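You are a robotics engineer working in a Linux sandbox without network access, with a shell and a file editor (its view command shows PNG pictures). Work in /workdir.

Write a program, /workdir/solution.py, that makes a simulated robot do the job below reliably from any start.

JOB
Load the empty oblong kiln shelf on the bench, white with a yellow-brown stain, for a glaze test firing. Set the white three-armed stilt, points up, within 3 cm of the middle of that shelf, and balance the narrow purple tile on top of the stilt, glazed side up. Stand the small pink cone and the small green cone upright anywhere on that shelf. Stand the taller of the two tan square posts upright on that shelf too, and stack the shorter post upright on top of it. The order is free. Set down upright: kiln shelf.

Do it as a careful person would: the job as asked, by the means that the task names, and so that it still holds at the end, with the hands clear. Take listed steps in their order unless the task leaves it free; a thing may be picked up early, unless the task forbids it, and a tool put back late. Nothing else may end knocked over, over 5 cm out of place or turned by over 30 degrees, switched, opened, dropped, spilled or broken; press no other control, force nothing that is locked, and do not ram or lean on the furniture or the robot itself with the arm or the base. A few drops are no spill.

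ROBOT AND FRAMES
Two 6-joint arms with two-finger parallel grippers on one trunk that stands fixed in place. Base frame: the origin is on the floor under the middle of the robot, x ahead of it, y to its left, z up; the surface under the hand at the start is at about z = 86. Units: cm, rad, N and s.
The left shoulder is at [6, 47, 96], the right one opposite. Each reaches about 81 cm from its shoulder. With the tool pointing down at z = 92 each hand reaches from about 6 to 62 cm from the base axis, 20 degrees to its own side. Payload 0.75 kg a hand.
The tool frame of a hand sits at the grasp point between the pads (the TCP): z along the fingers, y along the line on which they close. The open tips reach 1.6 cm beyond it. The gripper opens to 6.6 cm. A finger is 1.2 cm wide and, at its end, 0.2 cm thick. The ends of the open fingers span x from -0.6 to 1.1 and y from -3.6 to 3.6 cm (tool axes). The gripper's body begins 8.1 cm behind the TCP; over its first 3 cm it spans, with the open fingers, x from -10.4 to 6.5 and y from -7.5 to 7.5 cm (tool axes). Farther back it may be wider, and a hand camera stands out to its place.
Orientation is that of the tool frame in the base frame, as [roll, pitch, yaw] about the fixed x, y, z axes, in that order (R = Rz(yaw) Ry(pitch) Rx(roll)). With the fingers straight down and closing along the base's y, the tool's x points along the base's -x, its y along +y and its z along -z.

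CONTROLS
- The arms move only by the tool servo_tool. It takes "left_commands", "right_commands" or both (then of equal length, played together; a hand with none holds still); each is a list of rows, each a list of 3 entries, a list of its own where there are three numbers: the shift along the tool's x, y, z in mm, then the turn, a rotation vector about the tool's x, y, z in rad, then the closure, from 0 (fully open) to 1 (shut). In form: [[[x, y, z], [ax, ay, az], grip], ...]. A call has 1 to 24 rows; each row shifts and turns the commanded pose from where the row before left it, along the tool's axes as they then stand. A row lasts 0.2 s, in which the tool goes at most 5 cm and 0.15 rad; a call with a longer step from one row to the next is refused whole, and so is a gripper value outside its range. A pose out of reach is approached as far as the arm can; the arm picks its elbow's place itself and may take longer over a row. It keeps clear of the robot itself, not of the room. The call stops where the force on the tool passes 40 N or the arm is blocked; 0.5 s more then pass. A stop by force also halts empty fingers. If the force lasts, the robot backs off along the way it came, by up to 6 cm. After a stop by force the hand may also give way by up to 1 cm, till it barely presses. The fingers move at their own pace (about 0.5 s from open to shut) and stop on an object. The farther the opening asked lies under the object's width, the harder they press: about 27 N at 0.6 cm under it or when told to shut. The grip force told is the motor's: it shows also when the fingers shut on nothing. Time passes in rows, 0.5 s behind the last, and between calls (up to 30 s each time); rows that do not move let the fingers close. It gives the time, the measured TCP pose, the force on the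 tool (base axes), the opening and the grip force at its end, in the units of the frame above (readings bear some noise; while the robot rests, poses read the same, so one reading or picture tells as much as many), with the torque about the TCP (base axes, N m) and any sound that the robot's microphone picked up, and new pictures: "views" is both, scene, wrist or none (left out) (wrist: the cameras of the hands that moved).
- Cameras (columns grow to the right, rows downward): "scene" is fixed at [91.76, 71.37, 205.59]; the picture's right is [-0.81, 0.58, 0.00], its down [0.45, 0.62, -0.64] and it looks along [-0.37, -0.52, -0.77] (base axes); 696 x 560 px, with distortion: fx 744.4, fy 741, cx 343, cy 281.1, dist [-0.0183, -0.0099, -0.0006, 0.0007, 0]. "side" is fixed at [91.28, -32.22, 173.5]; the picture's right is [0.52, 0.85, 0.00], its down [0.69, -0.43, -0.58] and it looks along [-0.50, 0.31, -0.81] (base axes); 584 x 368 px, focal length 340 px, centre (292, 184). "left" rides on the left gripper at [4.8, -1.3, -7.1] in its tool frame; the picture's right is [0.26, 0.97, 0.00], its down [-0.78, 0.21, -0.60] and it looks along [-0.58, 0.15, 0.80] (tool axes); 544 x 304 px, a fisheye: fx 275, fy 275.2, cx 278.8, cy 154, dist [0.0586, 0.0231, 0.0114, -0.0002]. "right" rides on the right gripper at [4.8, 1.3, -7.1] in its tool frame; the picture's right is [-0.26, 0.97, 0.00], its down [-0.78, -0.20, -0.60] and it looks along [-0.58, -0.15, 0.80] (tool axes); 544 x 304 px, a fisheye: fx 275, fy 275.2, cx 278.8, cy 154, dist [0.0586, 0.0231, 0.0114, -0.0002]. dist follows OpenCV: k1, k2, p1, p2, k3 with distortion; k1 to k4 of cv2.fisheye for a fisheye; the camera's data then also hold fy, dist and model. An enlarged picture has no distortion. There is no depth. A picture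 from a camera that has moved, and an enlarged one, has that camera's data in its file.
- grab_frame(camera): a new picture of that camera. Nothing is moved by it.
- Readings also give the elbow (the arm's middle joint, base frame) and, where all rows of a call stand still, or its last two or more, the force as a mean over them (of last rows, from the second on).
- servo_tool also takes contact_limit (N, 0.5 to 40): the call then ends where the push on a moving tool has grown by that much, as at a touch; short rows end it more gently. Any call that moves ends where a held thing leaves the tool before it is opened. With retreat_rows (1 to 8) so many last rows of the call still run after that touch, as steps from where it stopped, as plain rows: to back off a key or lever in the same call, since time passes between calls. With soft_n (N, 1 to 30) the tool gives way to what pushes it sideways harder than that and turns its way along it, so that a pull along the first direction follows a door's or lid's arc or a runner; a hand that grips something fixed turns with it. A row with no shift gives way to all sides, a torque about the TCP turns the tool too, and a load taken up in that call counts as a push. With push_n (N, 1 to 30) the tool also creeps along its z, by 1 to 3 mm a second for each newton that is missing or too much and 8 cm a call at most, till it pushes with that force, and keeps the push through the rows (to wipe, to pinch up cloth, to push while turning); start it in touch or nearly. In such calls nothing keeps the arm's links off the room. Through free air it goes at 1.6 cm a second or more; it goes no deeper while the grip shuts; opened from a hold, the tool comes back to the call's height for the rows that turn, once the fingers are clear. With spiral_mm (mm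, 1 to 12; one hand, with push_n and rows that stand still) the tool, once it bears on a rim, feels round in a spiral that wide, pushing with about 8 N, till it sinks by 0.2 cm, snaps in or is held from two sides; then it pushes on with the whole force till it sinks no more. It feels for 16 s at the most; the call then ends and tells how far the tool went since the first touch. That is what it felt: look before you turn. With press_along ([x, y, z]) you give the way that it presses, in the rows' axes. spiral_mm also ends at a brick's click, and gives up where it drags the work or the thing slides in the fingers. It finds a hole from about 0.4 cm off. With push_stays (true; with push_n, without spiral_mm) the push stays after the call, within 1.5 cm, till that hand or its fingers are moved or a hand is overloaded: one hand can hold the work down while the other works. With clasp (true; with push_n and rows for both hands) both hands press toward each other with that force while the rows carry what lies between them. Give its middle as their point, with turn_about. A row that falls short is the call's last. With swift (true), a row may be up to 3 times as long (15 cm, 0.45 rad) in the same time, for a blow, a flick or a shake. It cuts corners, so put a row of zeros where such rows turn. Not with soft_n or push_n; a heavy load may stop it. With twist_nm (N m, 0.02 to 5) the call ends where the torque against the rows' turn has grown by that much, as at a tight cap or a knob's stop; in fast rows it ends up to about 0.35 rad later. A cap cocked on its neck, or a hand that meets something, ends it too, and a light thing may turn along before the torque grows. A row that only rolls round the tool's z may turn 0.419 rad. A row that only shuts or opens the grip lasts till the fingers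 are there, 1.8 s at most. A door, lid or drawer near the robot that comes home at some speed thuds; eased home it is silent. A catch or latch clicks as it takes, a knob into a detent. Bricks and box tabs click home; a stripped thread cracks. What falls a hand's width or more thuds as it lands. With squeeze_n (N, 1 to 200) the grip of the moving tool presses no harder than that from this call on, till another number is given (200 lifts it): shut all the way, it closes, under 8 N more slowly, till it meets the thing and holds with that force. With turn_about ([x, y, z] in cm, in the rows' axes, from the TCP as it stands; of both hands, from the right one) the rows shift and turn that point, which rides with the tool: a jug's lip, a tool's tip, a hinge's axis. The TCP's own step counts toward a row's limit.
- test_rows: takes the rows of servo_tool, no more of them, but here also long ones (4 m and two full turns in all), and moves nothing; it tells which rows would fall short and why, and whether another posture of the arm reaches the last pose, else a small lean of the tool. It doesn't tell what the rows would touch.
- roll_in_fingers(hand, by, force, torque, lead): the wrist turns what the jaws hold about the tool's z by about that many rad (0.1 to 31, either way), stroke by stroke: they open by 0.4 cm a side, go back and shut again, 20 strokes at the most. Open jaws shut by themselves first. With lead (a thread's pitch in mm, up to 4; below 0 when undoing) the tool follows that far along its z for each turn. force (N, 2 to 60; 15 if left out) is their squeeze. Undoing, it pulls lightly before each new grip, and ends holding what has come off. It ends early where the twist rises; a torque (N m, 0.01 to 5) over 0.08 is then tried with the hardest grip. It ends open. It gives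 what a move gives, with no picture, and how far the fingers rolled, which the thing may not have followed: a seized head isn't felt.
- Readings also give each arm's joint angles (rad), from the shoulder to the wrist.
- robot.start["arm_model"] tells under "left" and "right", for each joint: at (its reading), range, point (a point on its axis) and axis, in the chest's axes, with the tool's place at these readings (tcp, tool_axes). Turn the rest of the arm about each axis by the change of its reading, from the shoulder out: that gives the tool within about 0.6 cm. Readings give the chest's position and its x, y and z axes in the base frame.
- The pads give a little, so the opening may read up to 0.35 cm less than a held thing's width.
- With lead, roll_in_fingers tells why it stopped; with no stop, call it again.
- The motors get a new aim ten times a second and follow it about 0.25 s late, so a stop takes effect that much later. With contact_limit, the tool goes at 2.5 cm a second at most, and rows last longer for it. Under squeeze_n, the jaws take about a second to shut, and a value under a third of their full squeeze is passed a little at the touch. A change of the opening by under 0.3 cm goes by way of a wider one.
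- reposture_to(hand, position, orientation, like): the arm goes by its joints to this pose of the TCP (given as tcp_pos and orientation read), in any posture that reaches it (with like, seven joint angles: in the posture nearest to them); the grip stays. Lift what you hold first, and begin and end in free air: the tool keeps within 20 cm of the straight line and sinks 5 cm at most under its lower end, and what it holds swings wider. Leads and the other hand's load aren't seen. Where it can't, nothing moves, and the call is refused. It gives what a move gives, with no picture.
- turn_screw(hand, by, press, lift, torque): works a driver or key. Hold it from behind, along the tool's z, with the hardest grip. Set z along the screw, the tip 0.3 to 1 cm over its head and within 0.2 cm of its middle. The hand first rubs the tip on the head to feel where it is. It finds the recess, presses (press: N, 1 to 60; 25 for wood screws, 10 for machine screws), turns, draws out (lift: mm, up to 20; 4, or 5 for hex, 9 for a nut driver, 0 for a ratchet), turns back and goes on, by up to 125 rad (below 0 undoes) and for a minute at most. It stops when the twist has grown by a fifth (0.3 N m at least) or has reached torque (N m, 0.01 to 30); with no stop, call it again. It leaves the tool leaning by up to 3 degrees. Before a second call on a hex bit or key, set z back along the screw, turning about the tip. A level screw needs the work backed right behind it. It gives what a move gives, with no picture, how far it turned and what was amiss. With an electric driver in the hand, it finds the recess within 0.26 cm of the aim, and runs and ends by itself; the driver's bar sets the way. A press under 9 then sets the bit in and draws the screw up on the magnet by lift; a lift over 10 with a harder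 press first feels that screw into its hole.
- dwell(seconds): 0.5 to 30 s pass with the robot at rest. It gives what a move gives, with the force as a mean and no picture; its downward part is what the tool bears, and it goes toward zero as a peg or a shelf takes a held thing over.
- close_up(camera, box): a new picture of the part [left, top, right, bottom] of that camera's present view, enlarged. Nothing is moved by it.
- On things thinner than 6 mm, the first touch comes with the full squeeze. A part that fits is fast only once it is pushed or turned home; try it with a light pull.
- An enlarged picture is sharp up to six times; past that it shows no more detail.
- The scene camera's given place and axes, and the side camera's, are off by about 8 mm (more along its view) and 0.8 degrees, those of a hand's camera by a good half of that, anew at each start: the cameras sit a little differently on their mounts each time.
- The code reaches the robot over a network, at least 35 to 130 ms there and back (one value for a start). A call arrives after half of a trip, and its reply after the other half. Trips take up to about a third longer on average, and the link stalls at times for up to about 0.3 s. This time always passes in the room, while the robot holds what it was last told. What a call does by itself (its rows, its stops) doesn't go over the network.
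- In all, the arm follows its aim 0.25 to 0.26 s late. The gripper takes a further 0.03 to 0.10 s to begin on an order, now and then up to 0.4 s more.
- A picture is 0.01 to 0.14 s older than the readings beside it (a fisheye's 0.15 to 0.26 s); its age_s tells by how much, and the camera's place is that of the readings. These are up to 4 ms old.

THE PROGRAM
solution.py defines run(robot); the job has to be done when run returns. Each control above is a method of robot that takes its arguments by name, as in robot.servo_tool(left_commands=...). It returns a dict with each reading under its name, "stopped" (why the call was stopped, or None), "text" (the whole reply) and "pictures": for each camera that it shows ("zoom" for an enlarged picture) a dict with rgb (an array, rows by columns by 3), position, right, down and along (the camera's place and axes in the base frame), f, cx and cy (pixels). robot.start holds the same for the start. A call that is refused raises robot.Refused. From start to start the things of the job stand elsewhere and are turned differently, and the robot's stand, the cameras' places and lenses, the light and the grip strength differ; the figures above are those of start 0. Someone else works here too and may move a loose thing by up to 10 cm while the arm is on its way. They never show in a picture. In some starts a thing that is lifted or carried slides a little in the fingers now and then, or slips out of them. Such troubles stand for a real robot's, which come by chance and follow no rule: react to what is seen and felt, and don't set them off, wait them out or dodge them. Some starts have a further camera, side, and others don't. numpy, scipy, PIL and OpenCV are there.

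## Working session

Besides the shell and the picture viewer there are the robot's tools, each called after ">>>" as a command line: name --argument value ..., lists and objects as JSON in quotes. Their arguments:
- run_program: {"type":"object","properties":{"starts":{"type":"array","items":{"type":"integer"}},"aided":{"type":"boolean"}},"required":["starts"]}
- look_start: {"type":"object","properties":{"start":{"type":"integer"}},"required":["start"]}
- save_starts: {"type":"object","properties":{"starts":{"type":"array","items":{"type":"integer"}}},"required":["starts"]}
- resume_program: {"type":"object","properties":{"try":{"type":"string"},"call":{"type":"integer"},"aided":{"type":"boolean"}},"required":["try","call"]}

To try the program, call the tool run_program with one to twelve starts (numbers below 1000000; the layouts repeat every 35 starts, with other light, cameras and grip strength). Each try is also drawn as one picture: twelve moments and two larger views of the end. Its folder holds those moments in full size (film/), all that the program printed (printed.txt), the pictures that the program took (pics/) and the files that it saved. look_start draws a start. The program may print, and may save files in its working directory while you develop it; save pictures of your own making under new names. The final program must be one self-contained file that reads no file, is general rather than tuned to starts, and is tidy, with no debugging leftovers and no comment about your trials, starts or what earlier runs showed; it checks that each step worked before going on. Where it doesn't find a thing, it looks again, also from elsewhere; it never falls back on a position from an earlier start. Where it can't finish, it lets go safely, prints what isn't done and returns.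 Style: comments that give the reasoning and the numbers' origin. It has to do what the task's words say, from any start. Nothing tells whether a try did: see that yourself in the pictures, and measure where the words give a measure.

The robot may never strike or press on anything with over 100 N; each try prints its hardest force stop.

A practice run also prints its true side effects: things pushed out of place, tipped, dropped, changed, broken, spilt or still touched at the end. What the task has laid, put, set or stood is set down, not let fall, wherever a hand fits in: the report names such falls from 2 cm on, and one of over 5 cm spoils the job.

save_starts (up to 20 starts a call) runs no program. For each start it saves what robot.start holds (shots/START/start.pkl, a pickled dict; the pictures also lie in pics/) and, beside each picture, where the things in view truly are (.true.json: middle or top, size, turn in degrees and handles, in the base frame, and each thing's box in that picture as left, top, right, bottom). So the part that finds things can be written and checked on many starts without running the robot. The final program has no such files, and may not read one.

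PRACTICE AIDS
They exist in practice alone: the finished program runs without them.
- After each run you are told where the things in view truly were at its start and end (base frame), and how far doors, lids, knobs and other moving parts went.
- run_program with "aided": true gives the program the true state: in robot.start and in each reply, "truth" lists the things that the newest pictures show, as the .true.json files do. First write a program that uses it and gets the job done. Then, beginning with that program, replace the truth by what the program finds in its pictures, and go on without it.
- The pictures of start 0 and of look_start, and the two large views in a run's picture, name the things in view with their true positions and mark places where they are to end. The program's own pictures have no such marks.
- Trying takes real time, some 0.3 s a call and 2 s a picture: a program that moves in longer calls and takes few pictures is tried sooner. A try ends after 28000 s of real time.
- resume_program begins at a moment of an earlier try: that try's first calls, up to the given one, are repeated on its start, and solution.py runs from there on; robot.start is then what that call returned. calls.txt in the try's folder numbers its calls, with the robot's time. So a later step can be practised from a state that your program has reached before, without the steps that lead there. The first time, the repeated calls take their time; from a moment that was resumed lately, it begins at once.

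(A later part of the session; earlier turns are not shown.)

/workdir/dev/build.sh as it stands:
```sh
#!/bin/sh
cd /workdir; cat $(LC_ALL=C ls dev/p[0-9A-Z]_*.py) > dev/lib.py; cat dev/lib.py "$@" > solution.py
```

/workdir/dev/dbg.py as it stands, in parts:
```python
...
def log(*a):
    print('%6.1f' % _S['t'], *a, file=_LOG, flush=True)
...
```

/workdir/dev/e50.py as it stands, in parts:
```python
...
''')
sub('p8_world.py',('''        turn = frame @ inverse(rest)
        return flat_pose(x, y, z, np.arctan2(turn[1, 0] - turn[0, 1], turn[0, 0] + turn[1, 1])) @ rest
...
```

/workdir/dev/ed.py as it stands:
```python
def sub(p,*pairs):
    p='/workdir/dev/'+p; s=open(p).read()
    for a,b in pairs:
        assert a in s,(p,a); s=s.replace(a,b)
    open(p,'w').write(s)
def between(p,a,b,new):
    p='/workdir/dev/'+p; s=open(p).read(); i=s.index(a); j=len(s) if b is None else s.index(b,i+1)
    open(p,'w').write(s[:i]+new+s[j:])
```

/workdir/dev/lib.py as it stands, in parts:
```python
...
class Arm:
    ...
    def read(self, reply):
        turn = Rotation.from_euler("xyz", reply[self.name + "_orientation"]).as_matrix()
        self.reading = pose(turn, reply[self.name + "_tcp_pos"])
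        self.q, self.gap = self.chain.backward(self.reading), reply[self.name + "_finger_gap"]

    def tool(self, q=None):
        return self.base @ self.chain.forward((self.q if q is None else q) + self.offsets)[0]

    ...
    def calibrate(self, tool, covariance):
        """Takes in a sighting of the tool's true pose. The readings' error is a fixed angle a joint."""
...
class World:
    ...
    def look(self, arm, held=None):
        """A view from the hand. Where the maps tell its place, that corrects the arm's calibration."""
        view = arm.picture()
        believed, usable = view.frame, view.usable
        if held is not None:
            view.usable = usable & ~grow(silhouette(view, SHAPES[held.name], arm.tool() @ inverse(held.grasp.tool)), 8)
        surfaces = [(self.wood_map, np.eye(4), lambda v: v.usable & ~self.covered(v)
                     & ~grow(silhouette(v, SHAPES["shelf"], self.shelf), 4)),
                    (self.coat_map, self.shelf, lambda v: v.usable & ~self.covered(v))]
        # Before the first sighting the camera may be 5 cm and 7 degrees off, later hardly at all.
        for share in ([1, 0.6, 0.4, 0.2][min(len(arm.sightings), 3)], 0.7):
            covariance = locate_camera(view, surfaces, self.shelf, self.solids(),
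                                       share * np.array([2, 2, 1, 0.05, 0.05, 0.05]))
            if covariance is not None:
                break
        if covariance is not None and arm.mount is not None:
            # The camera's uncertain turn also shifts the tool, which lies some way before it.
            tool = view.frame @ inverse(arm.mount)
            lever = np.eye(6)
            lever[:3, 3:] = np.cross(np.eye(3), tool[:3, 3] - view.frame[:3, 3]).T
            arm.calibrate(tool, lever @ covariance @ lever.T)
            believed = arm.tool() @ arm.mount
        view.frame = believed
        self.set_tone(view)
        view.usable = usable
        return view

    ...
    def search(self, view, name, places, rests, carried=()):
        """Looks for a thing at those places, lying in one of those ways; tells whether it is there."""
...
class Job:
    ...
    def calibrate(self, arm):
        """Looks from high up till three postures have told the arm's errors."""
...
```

View /workdir/dev/v.png

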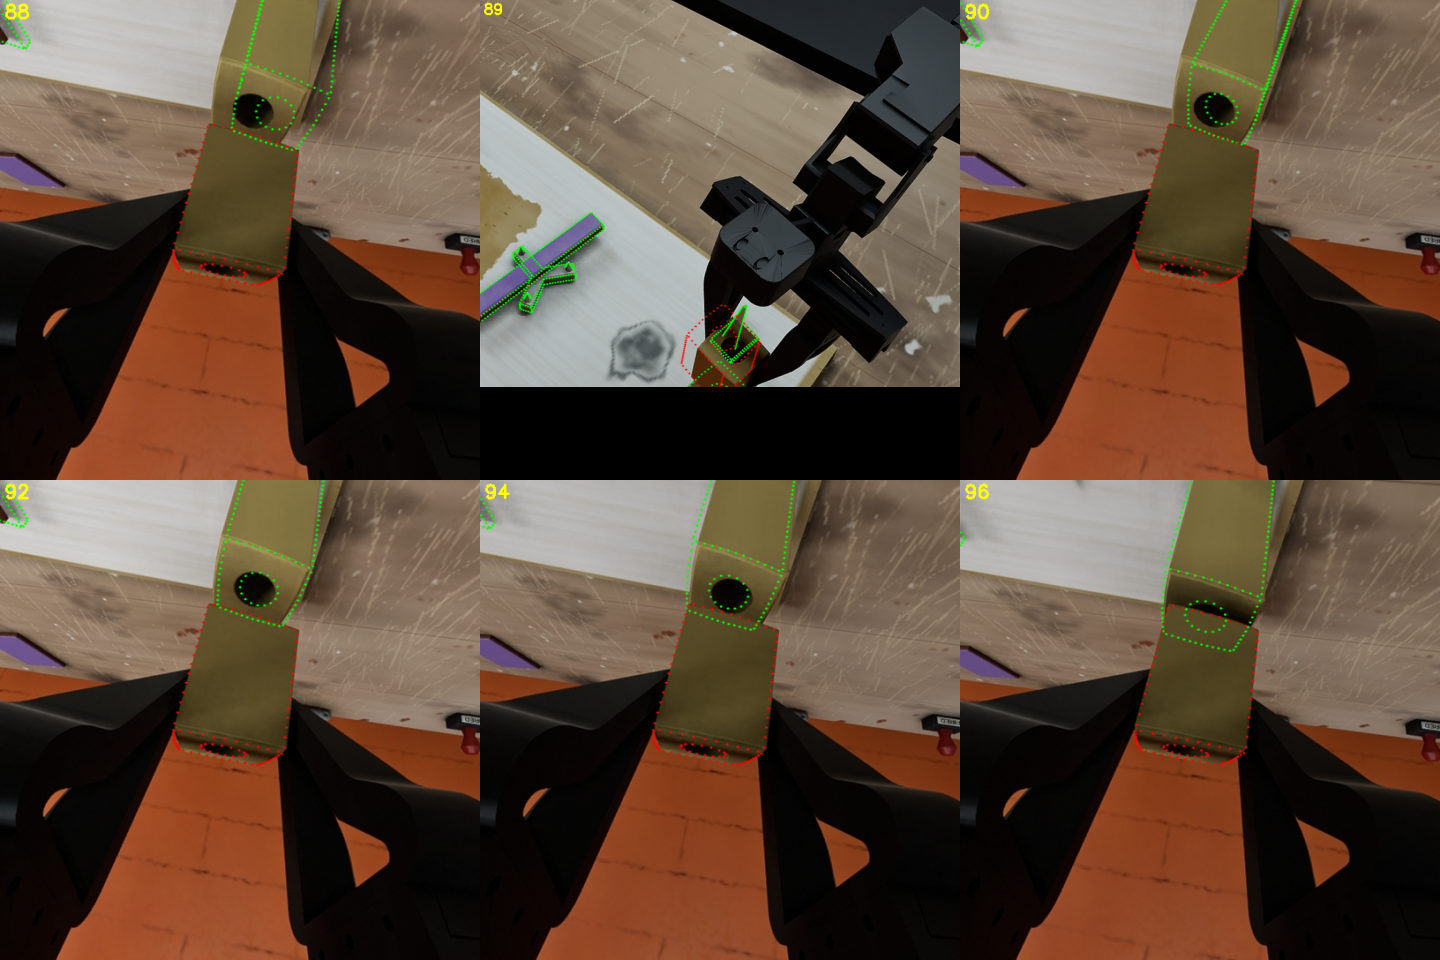

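```bash
cd /workdir/dev; cat > an64.py <<'EOF'
import re,glob,numpy as np,collections
rows=[];notloc=0
for f in sorted(glob.glob('/workdir/runs/0[23][0-9]_*/log.txt')):
    run=f.split('/')[-2]
    if int(run[:3])<25: continue
    n=collections.Counter()
    for l in open(f):
        if 'NOT LOCATED' in l: notloc+=1
        m=re.search(r'look (\w+) v(\d+) c\d+ was off \[(.*?)\] \[(.*?)\] deg sd (\S+)',l)
        if m:
            n[m[1]]+=1; rows.append((run,int(m[2]),n[m[1]],np.linalg.norm(np.array(m[3].split(),float)),np.linalg.norm(np.array(m[4].split(),float)),float(m[5])))
late=[r for r in rows if r[2]>3]; early=[r for r in rows if r[2]<=3]
print(len(late),'late;',notloc,'not located')
for lo,hi in ((0,.04),(.04,.07),(.07,.1),(.1,.15),(.15,.25),(.25,9)):
    s=[r[3] for r in late if lo<=r[5]<hi]; print(lo,hi,len(s),np.percentile(s,[50,90,100]).round(2) if s else '', 'early',sum(lo<=r[5]<hi for r in early))
print([ (r[0][4:],r[1],r[2],round(r[3],2),r[5]) for r in late if r[3]>0.55])
print('early weak',[(r[0][4:],r[1],r[2],round(r[3],2),r[5]) for r in early if r[5]>=0.15])
EOF
python an64.py
```

```text
3526 late; 9 not located
0 0.04 3347 [0.05 0.13 1.46] early 466
0.04 0.07 130 [0.07 0.17 0.35] early 2
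0.07 0.1 24 [0.14 0.31 0.59] early 0
0.1 0.15 13 [0.15 0.28 0.41] early 0
0.15 0.25 7 [0.09 0.31 0.44] early 0
0.25 9 5 [0.74 2.02 2.76] early 0
[('start2554', 17, 9, np.float64(1.06), 0.03), ('start2554', 23, 11, np.float64(1.46), 0.03), ('start2554', 33, 17, np.float64(0.64), 0.02), ('start2554', 35, 18, np.float64(0.55), 0.02), ('start2554', 37, 19, np.float64(0.63), 0.02), ('start2554', 42, 20, np.float64(0.69), 0.02), ('start2554', 49, 4, np.float64(1.14), 0.02), ('start2554', 53, 7, np.float64(0.58), 0.02), ('start2554', 63, 11, np.float64(0.69), 0.01), ('start2554', 70, 15, np.float64(0.96), 0.02), ('start2554', 76, 23, np.float64(0.74), 0.02), ('start2554', 97, 35, np.float64(0.58), 0.07), ('start4182', 14, 7, np.float64(0.59), 0.08), ('start4700', 88, 43, np.float64(2.76), 0.73), ('start4700', 90, 44, np.float64(0.7), 0.27), ('start4700', 92, 45, np.float64(0.92), 0.26), ('start4700', 94, 46, np.float64(0.74), 0.26)]
early weak []
```

```bash
cd /workdir/dev; cat > e75.py <<'EOF'
from ed import *
sub('p8_world.py',
('''            arm.calibrate(tool, lever @ covariance @ lever.T)
            believed = arm.tool() @ arm.mount
''','''            covariance = lever @ covariance @ lever.T
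            # The calibration is good to about 0.1 cm; a vaguer sighting, as of the plain coat alone, would spoil it.
            if np.trace(covariance[:3, :3]) < 0.12 ** 2:
                arm.calibrate(tool, covariance)
                believed = arm.tool() @ arm.mount
'''))
EOF
python e75.py; cd ..; sh dev/build.sh dev/dbg.py; awk 'length>120' dev/lib.py; python -c "import ast;ast.parse(open('solution.py').read())"; rm -rf runs/00[1-9]_* runs/01[0-9]_*
```

```text
(no output)
```

>>> run_program --starts '[4700,5070,5107,5144,5181,5218,5255,5292,5329,5366,5403,5440]' --aided true

```text
start 4700: the program ran to its end; ended at 542 s after 356 calls; force stops 0; side effects: none; picture: runs/033_start4700/film.png
truly, at the start (base frame, cm): kiln stilt middle [29.4, 20.1, 87.2], turned 80.0 degrees; half kiln shelf top [63.2, 14.9, 88.2], turned 85.0 degrees; liner tile middle [34.4, 0.3, 86.5], turned -134.0 degrees; firing cone middle [24.4, -6.6, 87.1], turned 113.0 degrees; guard cone middle [30.5, -25.1, 87.1], turned 146.0 degrees; kiln post middle [41.7, 23.6, 91.1], turned -12.0 degrees; short kiln post middle [31.5, 40.9, 88.5], turned 15.0 degrees; firing cone tip middle [24.3, -6.5, 89.5], turned to 0.0 degrees (shut 0.0, open 95.0); guard cone tip middle [30.5, -25.1, 89.5], turned to 0.0 degrees (shut 0.0, open 95.0); half kiln shelf middle [63.2, 14.9, 87.1], turned 85.0 degrees
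truly, at the end (base frame, cm): kiln stilt middle [63.8, 15.1, 89.4], turned 16.0 degrees; half kiln shelf top [63.2, 14.9, 88.2], turned 85.0 degrees; liner tile middle [63.0, 14.3, 89.9], turned -14.0 degrees; firing cone middle [59.4, 32.9, 89.3], turned 165.0 degrees; guard cone middle [52.8, -5.3, 89.3], turned -134.0 degrees; kiln post middle [55.5, 27.8, 93.3], turned -15.0 degrees; short kiln post middle [55.4, 28.0, 100.9], turned -14.0 degrees
truly, parts that move: firing cone tip turns from 0 (shut) to 95 (open) degrees: 0 at the start, 0 to 0 on the way, 0 at the end; guard cone tip turns from 0 (shut) to 95 (open) degrees: 0 at the start, 0 to 0 on the way, 0 at the end
Looking again, as the tile is not where it was.
The shelf is loaded.
sim 542 real 922 cpu 49 calls 356 pics 112

start 5070: the program ran to its end; ended at 419 s after 273 calls; force stops 0; side effects: none; picture: runs/033_start5070/film.png
truly, at the start (base frame, cm): kiln stilt middle [27.2, 5.2, 87.2], turned 168.0 degrees; half kiln shelf top [54.6, 11.4, 88.2], turned -76.0 degrees; liner tile middle [32.9, -5.0, 86.5], turned -90.0 degrees; firing cone middle [26.9, -10.5, 87.1], turned 157.0 degrees; guard cone middle [25.2, -31.6, 87.1], turned 108.0 degrees; kiln post middle [31.5, 22.3, 91.1], turned 148.0 degrees; short kiln post middle [26.1, 33.5, 88.5], turned 1.0 degrees; firing cone tip middle [26.8, -10.5, 89.5], turned to 0.0 degrees (shut 0.0, open 95.0); guard cone tip middle [25.2, -31.5, 89.5], turned to 0.0 degrees (shut 0.0, open 95.0); half kiln shelf middle [54.6, 11.4, 87.1], turned -76.0 degrees
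truly, at the end (base frame, cm): kiln stilt middle [54.5, 11.8, 89.4], turned 120.0 degrees; half kiln shelf top [54.6, 11.4, 88.2], turned -76.0 degrees; liner tile middle [54.6, 10.9, 89.9], turned -29.0 degrees; firing cone middle [51.0, -9.3, 89.3], turned 135.0 degrees; guard cone middle [62.8, -6.3, 89.3], turned -137.0 degrees; kiln post middle [43.5, 26.6, 93.3], turned 150.0 degrees; short kiln post middle [43.6, 26.6, 100.9], turned -29.0 degrees
truly, parts that move: firing cone tip turns from 0 (shut) to 95 (open) degrees: 0 at the start, 0 to 0 on the way, 0 at the end; guard cone tip turns from 0 (shut) to 95 (open) degrees: 0 at the start, 0 to 0 on the way, 0 at the end
The shelf is loaded.
sim 419 real 771 cpu 44 calls 273 pics 93

start 5107: the program ran to its end; ended at 455 s after 292 calls; force stops 0; side effects: none; picture: runs/033_start5107/film.png
truly, at the start (base frame, cm): kiln stilt middle [32.3, 8.6, 87.2], turned -61.0 degrees; half kiln shelf top [64.9, 16.6, 88.2], turned 69.0 degrees; liner tile middle [32.4, -0.2, 86.5], turned -21.0 degrees; firing cone middle [25.9, -7.8, 87.1], turned -166.0 degrees; guard cone middle [38.8, -19.3, 87.1], turned 22.0 degrees; kiln post middle [31.2, 28.1, 91.1], turned -97.0 degrees; short kiln post middle [30.2, 35.5, 88.5], turned 138.0 degrees; firing cone tip middle [25.8, -7.8, 89.5], turned to 0.0 degrees (shut 0.0, open 95.0); guard cone tip middle [38.9, -19.3, 89.5], turned to 0.0 degrees (shut 0.0, open 95.0); half kiln shelf middle [64.9, 16.6, 87.1], turned 69.0 degrees
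truly, at the end (base frame, cm): kiln stilt middle [64.7, 16.1, 89.4], turned -105.0 degrees; half kiln shelf top [64.9, 16.6, 88.2], turned 69.0 degrees; liner tile middle [64.7, 16.3, 89.9], turned -14.0 degrees; firing cone middle [51.0, 5.0, 89.3], turned -135.0 degrees; guard cone middle [57.5, -2.9, 89.3], turned 135.0 degrees; kiln post middle [64.8, 35.3, 93.3], turned -15.0 degrees; short kiln post middle [64.8, 35.3, 100.9], turned -105.0 degrees
truly, parts that move: firing cone tip turns from 0 (shut) to 95 (open) degrees: 0 at the start, 0 to 0 on the way, 0 at the end; guard cone tip turns from 0 (shut) to 95 (open) degrees: 0 at the start, 0 to 0 on the way, 0 at the end
The shelf is loaded.
sim 454 real 806 cpu 41 calls 292 pics 94

start 5144: the program ran to its end; ended at 452 s after 292 calls; force stops 0; side effects: none; picture: runs/033_start5144/film.png
truly, at the start (base frame, cm): kiln stilt middle [31.6, 7.0, 87.2], turned -109.0 degrees; half kiln shelf top [52.6, 7.4, 88.2], turned 87.0 degrees; liner tile middle [30.2, -6.1, 86.5], turned -110.0 degrees; firing cone middle [25.2, -24.0, 87.1], turned 66.0 degrees; guard cone middle [35.5, -24.8, 87.1], turned 121.0 degrees; kiln post middle [28.5, 19.0, 91.1], turned -124.0 degrees; short kiln post middle [29.1, 41.9, 88.5], turned -103.0 degrees; firing cone tip middle [25.3, -23.9, 89.5], turned to 0.0 degrees (shut 0.0, open 95.0); guard cone tip middle [35.5, -24.8, 89.5], turned to 0.0 degrees (shut 0.0, open 95.0); half kiln shelf middle [52.6, 7.4, 87.1], turned 87.0 degrees
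truly, at the end (base frame, cm): kiln stilt middle [53.4, 7.6, 89.4], turned 16.0 degrees; half kiln shelf top [52.6, 7.4, 88.2], turned 87.0 degrees; liner tile middle [52.7, 7.0, 89.9], turned -13.0 degrees; firing cone middle [44.6, -11.3, 89.3], turned 46.0 degrees; guard cone middle [58.6, -12.2, 89.3], turned 30.0 degrees; kiln post middle [46.7, 27.1, 93.3], turned -120.0 degrees; short kiln post middle [46.7, 27.1, 100.9], turned -120.0 degrees
truly, parts that move: firing cone tip turns from 0 (shut) to 95 (open) degrees: 0 at the start, 0 to 0 on the way, 0 at the end; guard cone tip turns from 0 (shut) to 95 (open) degrees: 0 at the start, 0 to 0 on the way, 0 at the end; kitchen scale tare button slides from 0 (shut) to 2 (open) mm: -0 at the start, -0 to -0 on the way, -0 at the end
The shelf is loaded.
sim 452 real 853 cpu 43 calls 292 pics 98

start 5181: the program ran to its end; ended at 417 s after 282 calls; force stops 0; side effects: none; picture: runs/033_start5181/film.png
truly, at the start (base frame, cm): kiln stilt middle [29.1, 19.0, 87.2], turned 2.0 degrees; half kiln shelf top [53.3, 13.3, 88.2], turned -88.0 degrees; liner tile middle [27.0, -0.4, 86.5], turned 92.0 degrees; firing cone middle [28.7, -15.6, 87.1], turned 47.0 degrees; guard cone middle [35.7, -26.4, 87.1], turned -45.0 degrees; kiln post middle [32.1, 32.3, 91.1], turned -27.0 degrees; short kiln post middle [37.2, 43.0, 88.5], turned 96.0 degrees; half kiln shelf middle [53.3, 13.3, 87.1], turned -88.0 degrees; guard cone tip middle [35.8, -26.5, 89.5], turned to 0.0 degrees (shut 0.0, open 95.0); firing cone tip middle [28.8, -15.5, 89.5], turned to 0.0 degrees (shut 0.0, open 95.0)
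truly, at the end (base frame, cm): kiln stilt middle [53.2, 12.8, 89.4], turned -104.0 degrees; half kiln shelf top [53.3, 13.3, 88.2], turned -88.0 degrees; liner tile middle [53.3, 12.9, 89.9], turned 167.0 degrees; firing cone middle [45.2, -8.0, 89.3], turned 46.0 degrees; guard cone middle [59.2, -5.8, 89.3], turned 31.0 degrees; kiln post middle [45.8, 30.5, 93.3], turned -14.0 degrees; short kiln post middle [45.6, 30.6, 100.9], turned 75.0 degrees
truly, parts that move: guard cone tip turns from 0 (shut) to 95 (open) degrees: 0 at the start, 0 to 0 on the way, 0 at the end; firing cone tip turns from 0 (shut) to 95 (open) degrees: 0 at the start, 0 to 0 on the way, 0 at the end; kitchen scale tare button slides from 0 (shut) to 2 (open) mm: -0 at the start, -0 to -0 on the way, -0 at the end
The shelf is loaded.
sim 416 real 765 cpu 41 calls 282 pics 93

start 5218: the program ran to its end; ended at 456 s after 299 calls; force stops 0; side effects: none; picture: runs/033_start5218/film.png
truly, at the start (base frame, cm): kiln stilt middle [25.9, 5.8, 87.2], turned 67.0 degrees; half kiln shelf top [58.7, 5.2, 88.2], turned -77.0 degrees; liner tile middle [29.6, -2.8, 86.5], turned -19.0 degrees; firing cone middle [26.2, -12.8, 87.1], turned 77.0 degrees; guard cone middle [36.1, -32.2, 87.1], turned 51.0 degrees; kiln post middle [29.8, 14.2, 91.1], turned 73.0 degrees; short kiln post middle [26.1, 24.7, 88.5], turned -12.0 degrees; firing cone tip middle [26.2, -12.7, 89.5], turned to 0.0 degrees (shut 0.0, open 95.0); guard cone tip middle [36.1, -32.1, 89.5], turned to 0.0 degrees (shut 0.0, open 95.0); half kiln shelf middle [58.7, 5.2, 87.1], turned -77.0 degrees
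truly, at the end (base frame, cm): kiln stilt middle [59.3, 5.4, 89.4], turned 30.0 degrees; half kiln shelf top [58.7, 5.2, 88.2], turned -77.0 degrees; liner tile middle [59.5, 5.4, 89.9], turned -61.0 degrees; firing cone middle [56.4, -15.0, 89.3], turned 30.0 degrees; guard cone middle [53.2, -8.7, 89.3], turned 30.0 degrees; kiln post middle [47.4, 22.3, 93.3], turned 60.0 degrees; short kiln post middle [47.5, 22.3, 100.9], turned -31.0 degrees; kitchen scale tare button middle [54.4, 74.5, 87.9], slid to -0.0 (shut 0.0, open 0.2)
truly, parts that move: firing cone tip turns from 0 (shut) to 95 (open) degrees: 0 at the start, 0 to 0 on the way, 0 at the end; guard cone tip turns from 0 (shut) to 95 (open) degrees: 0 at the start, 0 to 0 on the way, 0 at the end; kitchen scale tare button slides from 0 (shut) to 2 (open) mm: -0 at the start, -0 to -0 on the way, -0 at the end
Looking again, as the green cone is not where it was.
The shelf is loaded.
sim 456 real 812 cpu 45 calls 299 pics 99

start 5255: the program ran to its end; ended at 448 s after 301 calls; force stops 0; side effects: none; picture: runs/033_start5255/film.png
truly, at the start (base frame, cm): kiln stilt middle [30.8, 8.9, 87.2], turned -112.0 degrees; half kiln shelf top [63.0, 10.3, 88.2], turned 73.0 degrees; liner tile middle [38.8, 2.8, 86.5], turned -92.0 degrees; firing cone middle [26.4, -9.2, 87.1], turned 142.0 degrees; guard cone middle [40.0, -21.6, 87.1], turned 174.0 degrees; kiln post middle [28.4, 20.7, 91.1], turned 61.0 degrees; short kiln post middle [44.6, 46.0, 88.5], turned 147.0 degrees; firing cone tip middle [26.3, -9.2, 89.5], turned to 0.0 degrees (shut 0.0, open 95.0); guard cone tip middle [39.9, -21.6, 89.5], turned to 0.0 degrees (shut 0.0, open 95.0); half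 kiln shelf middle [63.0, 10.3, 87.1], turned 73.0 degrees
truly, at the end (base frame, cm): kiln stilt middle [62.6, 11.0, 89.4], turned 45.0 degrees; half kiln shelf top [63.0, 10.3, 88.2], turned 73.0 degrees; liner tile middle [62.4, 11.1, 89.9], turned -45.0 degrees; firing cone middle [50.3, -7.7, 89.3], turned 136.0 degrees; guard cone middle [62.0, -11.3, 89.3], turned -135.0 degrees; kiln post middle [61.4, 29.1, 93.3], turned 77.0 degrees; short kiln post middle [61.4, 29.3, 100.9], turned 170.0 degrees
truly, parts that move: firing cone tip turns from 0 (shut) to 95 (open) degrees: 0 at the start, 0 to 0 on the way, 0 at the end; guard cone tip turns from 0 (shut) to 95 (open) degrees: 0 at the start, 0 to 0 on the way, 0 at the end
The shelf is loaded.
sim 448 real 845 cpu 43 calls 301 pics 98

start 5292: the program ran to its end; ended at 420 s after 278 calls; force stops 0; side effects: none; picture: runs/033_start5292/film.png
truly, at the start (base frame, cm): kiln stilt middle [34.5, -14.9, 87.2], turned 69.0 degrees; half kiln shelf top [64.5, -14.5, 88.2], turned -72.0 degrees; liner tile middle [42.0, -22.4, 86.5], turned -87.0 degrees; firing cone middle [32.0, -46.8, 87.1], turned 103.0 degrees; guard cone middle [29.8, -40.2, 87.1], turned -111.0 degrees; kiln post middle [35.0, 7.3, 91.1], turned 19.0 degrees; short kiln post middle [39.6, 16.3, 88.5], turned -136.0 degrees; guard cone tip middle [29.8, -40.3, 89.5], turned to 0.0 degrees (shut 0.0, open 95.0); square tile middle [57.0, 47.0, 86.5], turned -96.0 degrees; kitchen scale tare button middle [54.4, 59.5, 87.9], slid to -0.0 (shut 0.0, open 0.2); firing cone tip middle [32.0, -46.7, 89.5], turned to 0.0 degrees (shut 0.0, open 95.0); kitchen scale middle [63.0, 65.0, 86.9],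 turned -90.0 degrees; sponge middle [71.0, 45.0, 87.6]; half kiln shelf middle [64.5, -14.5, 87.1], turned -72.0 degrees
truly, at the end (base frame, cm): kiln stilt middle [63.9, -14.2, 89.4], turned 76.0 degrees; half kiln shelf top [64.5, -14.5, 88.2], turned -72.0 degrees; liner tile middle [64.2, -15.2, 89.9], turned -134.0 degrees; firing cone middle [63.3, -33.1, 89.3], turned 16.0 degrees; guard cone middle [53.0, -1.8, 89.3], turned -135.0 degrees; kiln post middle [57.9, 5.4, 93.3], turned -44.0 degrees; short kiln post middle [57.9, 5.5, 100.9], turned -44.0 degrees; kitchen scale tare button middle [54.4, 59.5, 87.9], slid to -0.0 (shut 0.0, open 0.2)
truly, parts that move: guard cone tip turns from 0 (shut) to 95 (open) degrees: 0 at the start, 0 to 0 on the way, 0 at the end; kitchen scale tare button slides from 0 (shut) to 2 (open) mm: -0 at the start, -0 to -0 on the way, -0 at the end; firing cone tip turns from 0 (shut) to 95 (open) degrees: 0 at the start, 0 to 0 on the way, 0 at the end; second kiln isolator lever turns from -40 (shut) to 40 (open) degrees: 40 at the start, 40 to 40 on the way, 40 at the end
The shelf is loaded.
sim 420 real 772 cpu 42 calls 278 pics 94

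start 5329: the program ran to its end; ended at 530 s after 344 calls; force stops 0; side effects: none; picture: runs/033_start5329/film.png
truly, at the start (base frame, cm): kiln stilt middle [37.1, -12.3, 87.2], turned -5.0 degrees; half kiln shelf top [74.0, -15.9, 88.2], turned 64.0 degrees; liner tile middle [33.4, -29.3, 86.5], turned -23.0 degrees; firing cone middle [28.5, -18.6, 87.1], turned -53.0 degrees; guard cone middle [29.9, -43.9, 87.1], turned 8.0 degrees; kiln post middle [36.6, -0.1, 91.1], turned -47.0 degrees; short kiln post middle [35.4, 13.3, 88.5], turned 43.0 degrees; guard cone tip middle [30.0, -43.8, 89.5], turned to 0.0 degrees (shut 0.0, open 95.0); firing cone tip middle [28.5, -18.7, 89.5], turned to 0.0 degrees (shut 0.0, open 95.0)
truly, at the end (base frame, cm): kiln stilt middle [74.1, -16.3, 89.4], turned -16.0 degrees; half kiln shelf top [74.0, -15.9, 88.2], turned 64.0 degrees; liner tile middle [73.5, -15.7, 89.9], turned -166.0 degrees; firing cone middle [59.4, -30.0, 89.3], turned -76.0 degrees; guard cone middle [71.9, -36.2, 89.3], turned -75.0 degrees; kiln post middle [66.3, -27.7, 93.3], turned -61.0 degrees; short kiln post middle [66.4, -27.7, 100.9], turned 29.0 degrees
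truly, parts that move: guard cone tip turns from 0 (shut) to 95 (open) degrees: 0 at the start, 0 to 0 on the way, 0 at the end; firing cone tip turns from 0 (shut) to 95 (open) degrees: 0 at the start, 0 to 0 on the way, 0 at the end; second kiln isolator lever turns from -40 (shut) to 40 (open) degrees: 40 at the start, 40 to 40 on the way, 40 at the end
The shelf is loaded.
sim 530 real 968 cpu 53 calls 344 pics 110

start 5366: the program ran to its end; ended at 504 s after 318 calls; force stops 0; side effects: none; picture: runs/033_start5366/film.png
truly, at the start (base frame, cm): kiln stilt middle [40.0, -2.7, 87.2], turned -9.0 degrees; half kiln shelf top [70.6, -10.2, 88.2], turned 106.0 degrees; liner tile middle [46.0, -26.3, 86.5], turned 83.0 degrees; firing cone middle [31.1, -19.4, 87.1], turned -50.0 degrees; guard cone middle [45.4, -45.9, 87.1], turned -141.0 degrees; kiln post middle [32.2, 14.2, 91.1], turned -45.0 degrees; short kiln post middle [42.5, 24.2, 88.5], turned -119.0 degrees; firing cone tip middle [31.2, -19.5, 89.5], turned to 0.0 degrees (shut 0.0, open 95.0); guard cone tip middle [45.3, -45.9, 89.5], turned to 0.0 degrees (shut 0.0, open 95.0); half kiln shelf middle [70.6, -10.2, 87.1], turned 106.0 degrees
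truly, at the end (base frame, cm): kiln stilt middle [69.3, -10.6, 89.4], turned -165.0 degrees; half kiln shelf top [70.6, -10.2, 88.2], turned 106.0 degrees; liner tile middle [70.2, -10.8, 89.9], turned 45.0 degrees; firing cone middle [68.7, -28.9, 89.3], turned 15.0 degrees; guard cone middle [58.0, 2.5, 89.3], turned -44.0 degrees; kiln post middle [63.4, 9.4, 93.3], turned 60.0 degrees; short kiln post middle [63.5, 9.5, 100.9], turned -30.0 degrees
truly, parts that move: firing cone tip turns from 0 (shut) to 95 (open) degrees: 0 at the start, 0 to 0 on the way, 0 at the end; guard cone tip turns from 0 (shut) to 95 (open) degrees: 0 at the start, 0 to 0 on the way, 0 at the end; kitchen scale tare button slides from 0 (shut) to 2 (open) mm: -0 at the start, -0 to -0 on the way, -0 at the end
The shelf is loaded.
sim 504 real 911 cpu 44 calls 318 pics 99

start 5403: the program ran to its end; ended at 428 s after 290 calls; force stops 0; side effects: none; picture: runs/033_start5403/film.png
truly, at the start (base frame, cm): kiln stilt middle [42.9, 21.5, 87.2], turned -95.0 degrees; half kiln shelf top [62.2, 24.9, 88.2], turned 95.0 degrees; liner tile middle [34.3, 11.4, 86.5], turned -34.0 degrees; firing cone middle [29.5, -0.7, 87.1], turned -125.0 degrees; guard cone middle [31.4, -21.8, 87.1], turned 128.0 degrees; kiln post middle [29.6, 34.9, 91.1], turned -174.0 degrees; short kiln post middle [32.6, 42.2, 88.5], turned -118.0 degrees; guard cone tip middle [31.4, -21.7, 89.5], turned to 0.0 degrees (shut 0.0, open 95.0); half kiln shelf middle [62.2, 24.9, 87.1], turned 95.0 degrees
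truly, at the end (base frame, cm): kiln stilt middle [62.6, 24.3, 89.4], turned -59.0 degrees; half kiln shelf top [62.2, 24.9, 88.2], turned 95.0 degrees; liner tile middle [62.7, 25.3, 89.9], turned -29.0 degrees; firing cone middle [53.9, 41.8, 89.3], turned 0.0 degrees; guard cone middle [55.3, 3.5, 89.3], turned -135.0 degrees; kiln post middle [62.5, 42.5, 93.3], turned -104.0 degrees; short kiln post middle [63.0, 42.4, 100.9], turned -103.0 degrees
truly, parts that move: guard cone tip turns from 0 (shut) to 95 (open) degrees: 0 at the start, 0 to 0 on the way, 0 at the end; kitchen scale tare button slides from 0 (shut) to 2 (open) mm: -0 at the start, -0 to -0 on the way, -0 at the end; firing cone tip turns from 0 (shut) to 95 (open) degrees: 0 at the start, 0 to 0 on the way, 0 at the end
The shelf is loaded.
sim 428 real 801 cpu 45 calls 290 pics 96

start 5440: the program ran to its end; ended at 582 s after 365 calls; force stops 0; side effects: none; picture: runs/033_start5440/film.png
truly, at the start (base frame, cm): kiln stilt middle [25.9, 16.9, 87.2], turned 12.0 degrees; half kiln shelf top [68.3, 4.6, 88.2], turned 95.0 degrees; liner tile middle [30.9, 1.2, 86.5], turned 8.0 degrees; firing cone middle [32.7, -11.8, 87.1], turned 24.0 degrees; guard cone middle [32.9, -28.0, 87.1], turned 114.0 degrees; kiln post middle [47.4, 27.6, 91.1], turned 123.0 degrees; short kiln post middle [30.5, 31.0, 88.5], turned 160.0 degrees; firing cone tip middle [32.8, -11.7, 89.5], turned to 0.0 degrees (shut 0.0, open 95.0); guard cone tip middle [32.8, -27.9, 89.5], turned to 0.0 degrees (shut 0.0, open 95.0)
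truly, at the end (base frame, cm): kiln stilt middle [68.1, 4.6, 89.4], turned -74.0 degrees; half kiln shelf top [68.3, 4.6, 88.2], turned 95.0 degrees; liner tile middle [68.6, 5.6, 89.9], turned -45.0 degrees; firing cone middle [61.5, -17.1, 89.3], turned 30.0 degrees; guard cone middle [66.7, 23.8, 89.3], turned 179.0 degrees; kiln post middle [57.8, 24.7, 93.3], turned 150.0 degrees; short kiln post middle [57.8, 24.7, 100.9], turned 150.0 degrees
truly, parts that move: firing cone tip turns from 0 (shut) to 95 (open) degrees: 0 at the start, 0 to 0 on the way, 0 at the end; guard cone tip turns from 0 (shut) to 95 (open) degrees: 0 at the start, 0 to 0 on the way, 0 at the end
Looking again, as the stilt is not where it was.
Looking again, as the left arm has no free way.
Looking again, as the left arm has no free way.
Looking again, as the left arm has no free way.
Looking again, as the left arm has no free way.
Looking again, as the left arm has no free way.
Looking again, as the left arm has no free way.
Looking again, as the left arm has no free way.
Looking again, as the left arm has no free way.
Looking again, as the green cone is not where it was.
The shelf is loaded.
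sim 582 real 939 cpu 51 calls 365 pics 105
```

```bash
cd /workdir; grep -n "PLAN\|TROUBLE\|HUNT" runs/033_start5440/log.txt | cut -c1-260
```

```text
28:  74.0 PLAN stilt 6.8 0s left (25.60 16.84 86.00 y12) -> (68.14 5.10 88.20 y135) lean 46 at [2.1  0.   0.55] c44
62: 120.8 TROUBLE the stilt is not where it was c74
64: 127.1 TROUBLE the left arm has no free way c75
66: 134.1 TROUBLE the left arm has no free way c80
68: 135.6 TROUBLE the left arm has no free way c81
70: 137.0 TROUBLE the left arm has no free way c82
72: 138.7 TROUBLE the left arm has no free way c83
74: 140.2 TROUBLE the left arm has no free way c84
76: 146.7 TROUBLE the left arm has no free way c89
78: 153.6 TROUBLE the left arm has no free way c94
83: 173.8 PLAN stilt 6.8 0s left (26.42 15.95 86.00 y-0) -> (68.14 5.10 88.20 y-75) lean 50 at [-1.35 -2.34  0.57] c104
125: 238.8 PLAN tile 6.7 0s left (31.27 1.24 86.00 y8) -> (68.80 5.55 89.37 y-44) lean 46 at [-4.8   0.    0.55] c145
181: 310.3 PLAN pink cone 2.5 0s right (33.00 -11.79 86.00 y25) -> (61.87 -17.10 88.20 y30) lean 28 at [0.   0.   0.43] c197
222: 365.1 PLAN green cone 5.3 0s right (33.20 -28.08 86.00 y115) -> (61.11 -8.38 88.20 y-165) lean 41 at [0.   0.   0.51] c233
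232: 377.6 TROUBLE the green cone is not where it was c241
238: 396.3 PLAN green cone 4.5 0s left (27.38 -20.66 86.00 y118) -> (67.08 23.76 88.20 y180) lean 41 at [0.   0.   0.51] c248
282: 465.4 PLAN tall post 1.9 0s left (47.83 27.61 86.00 y32) -> (58.21 24.74 88.20 y60) lean 20 at [0.   0.   6.15] c290
318: 518.1 PLAN short post 3.4 2s left (30.88 31.06 86.00 y71) -> (58.28 24.75 98.35 y60) lean 20 at [0.   0.   2.51] c325
```

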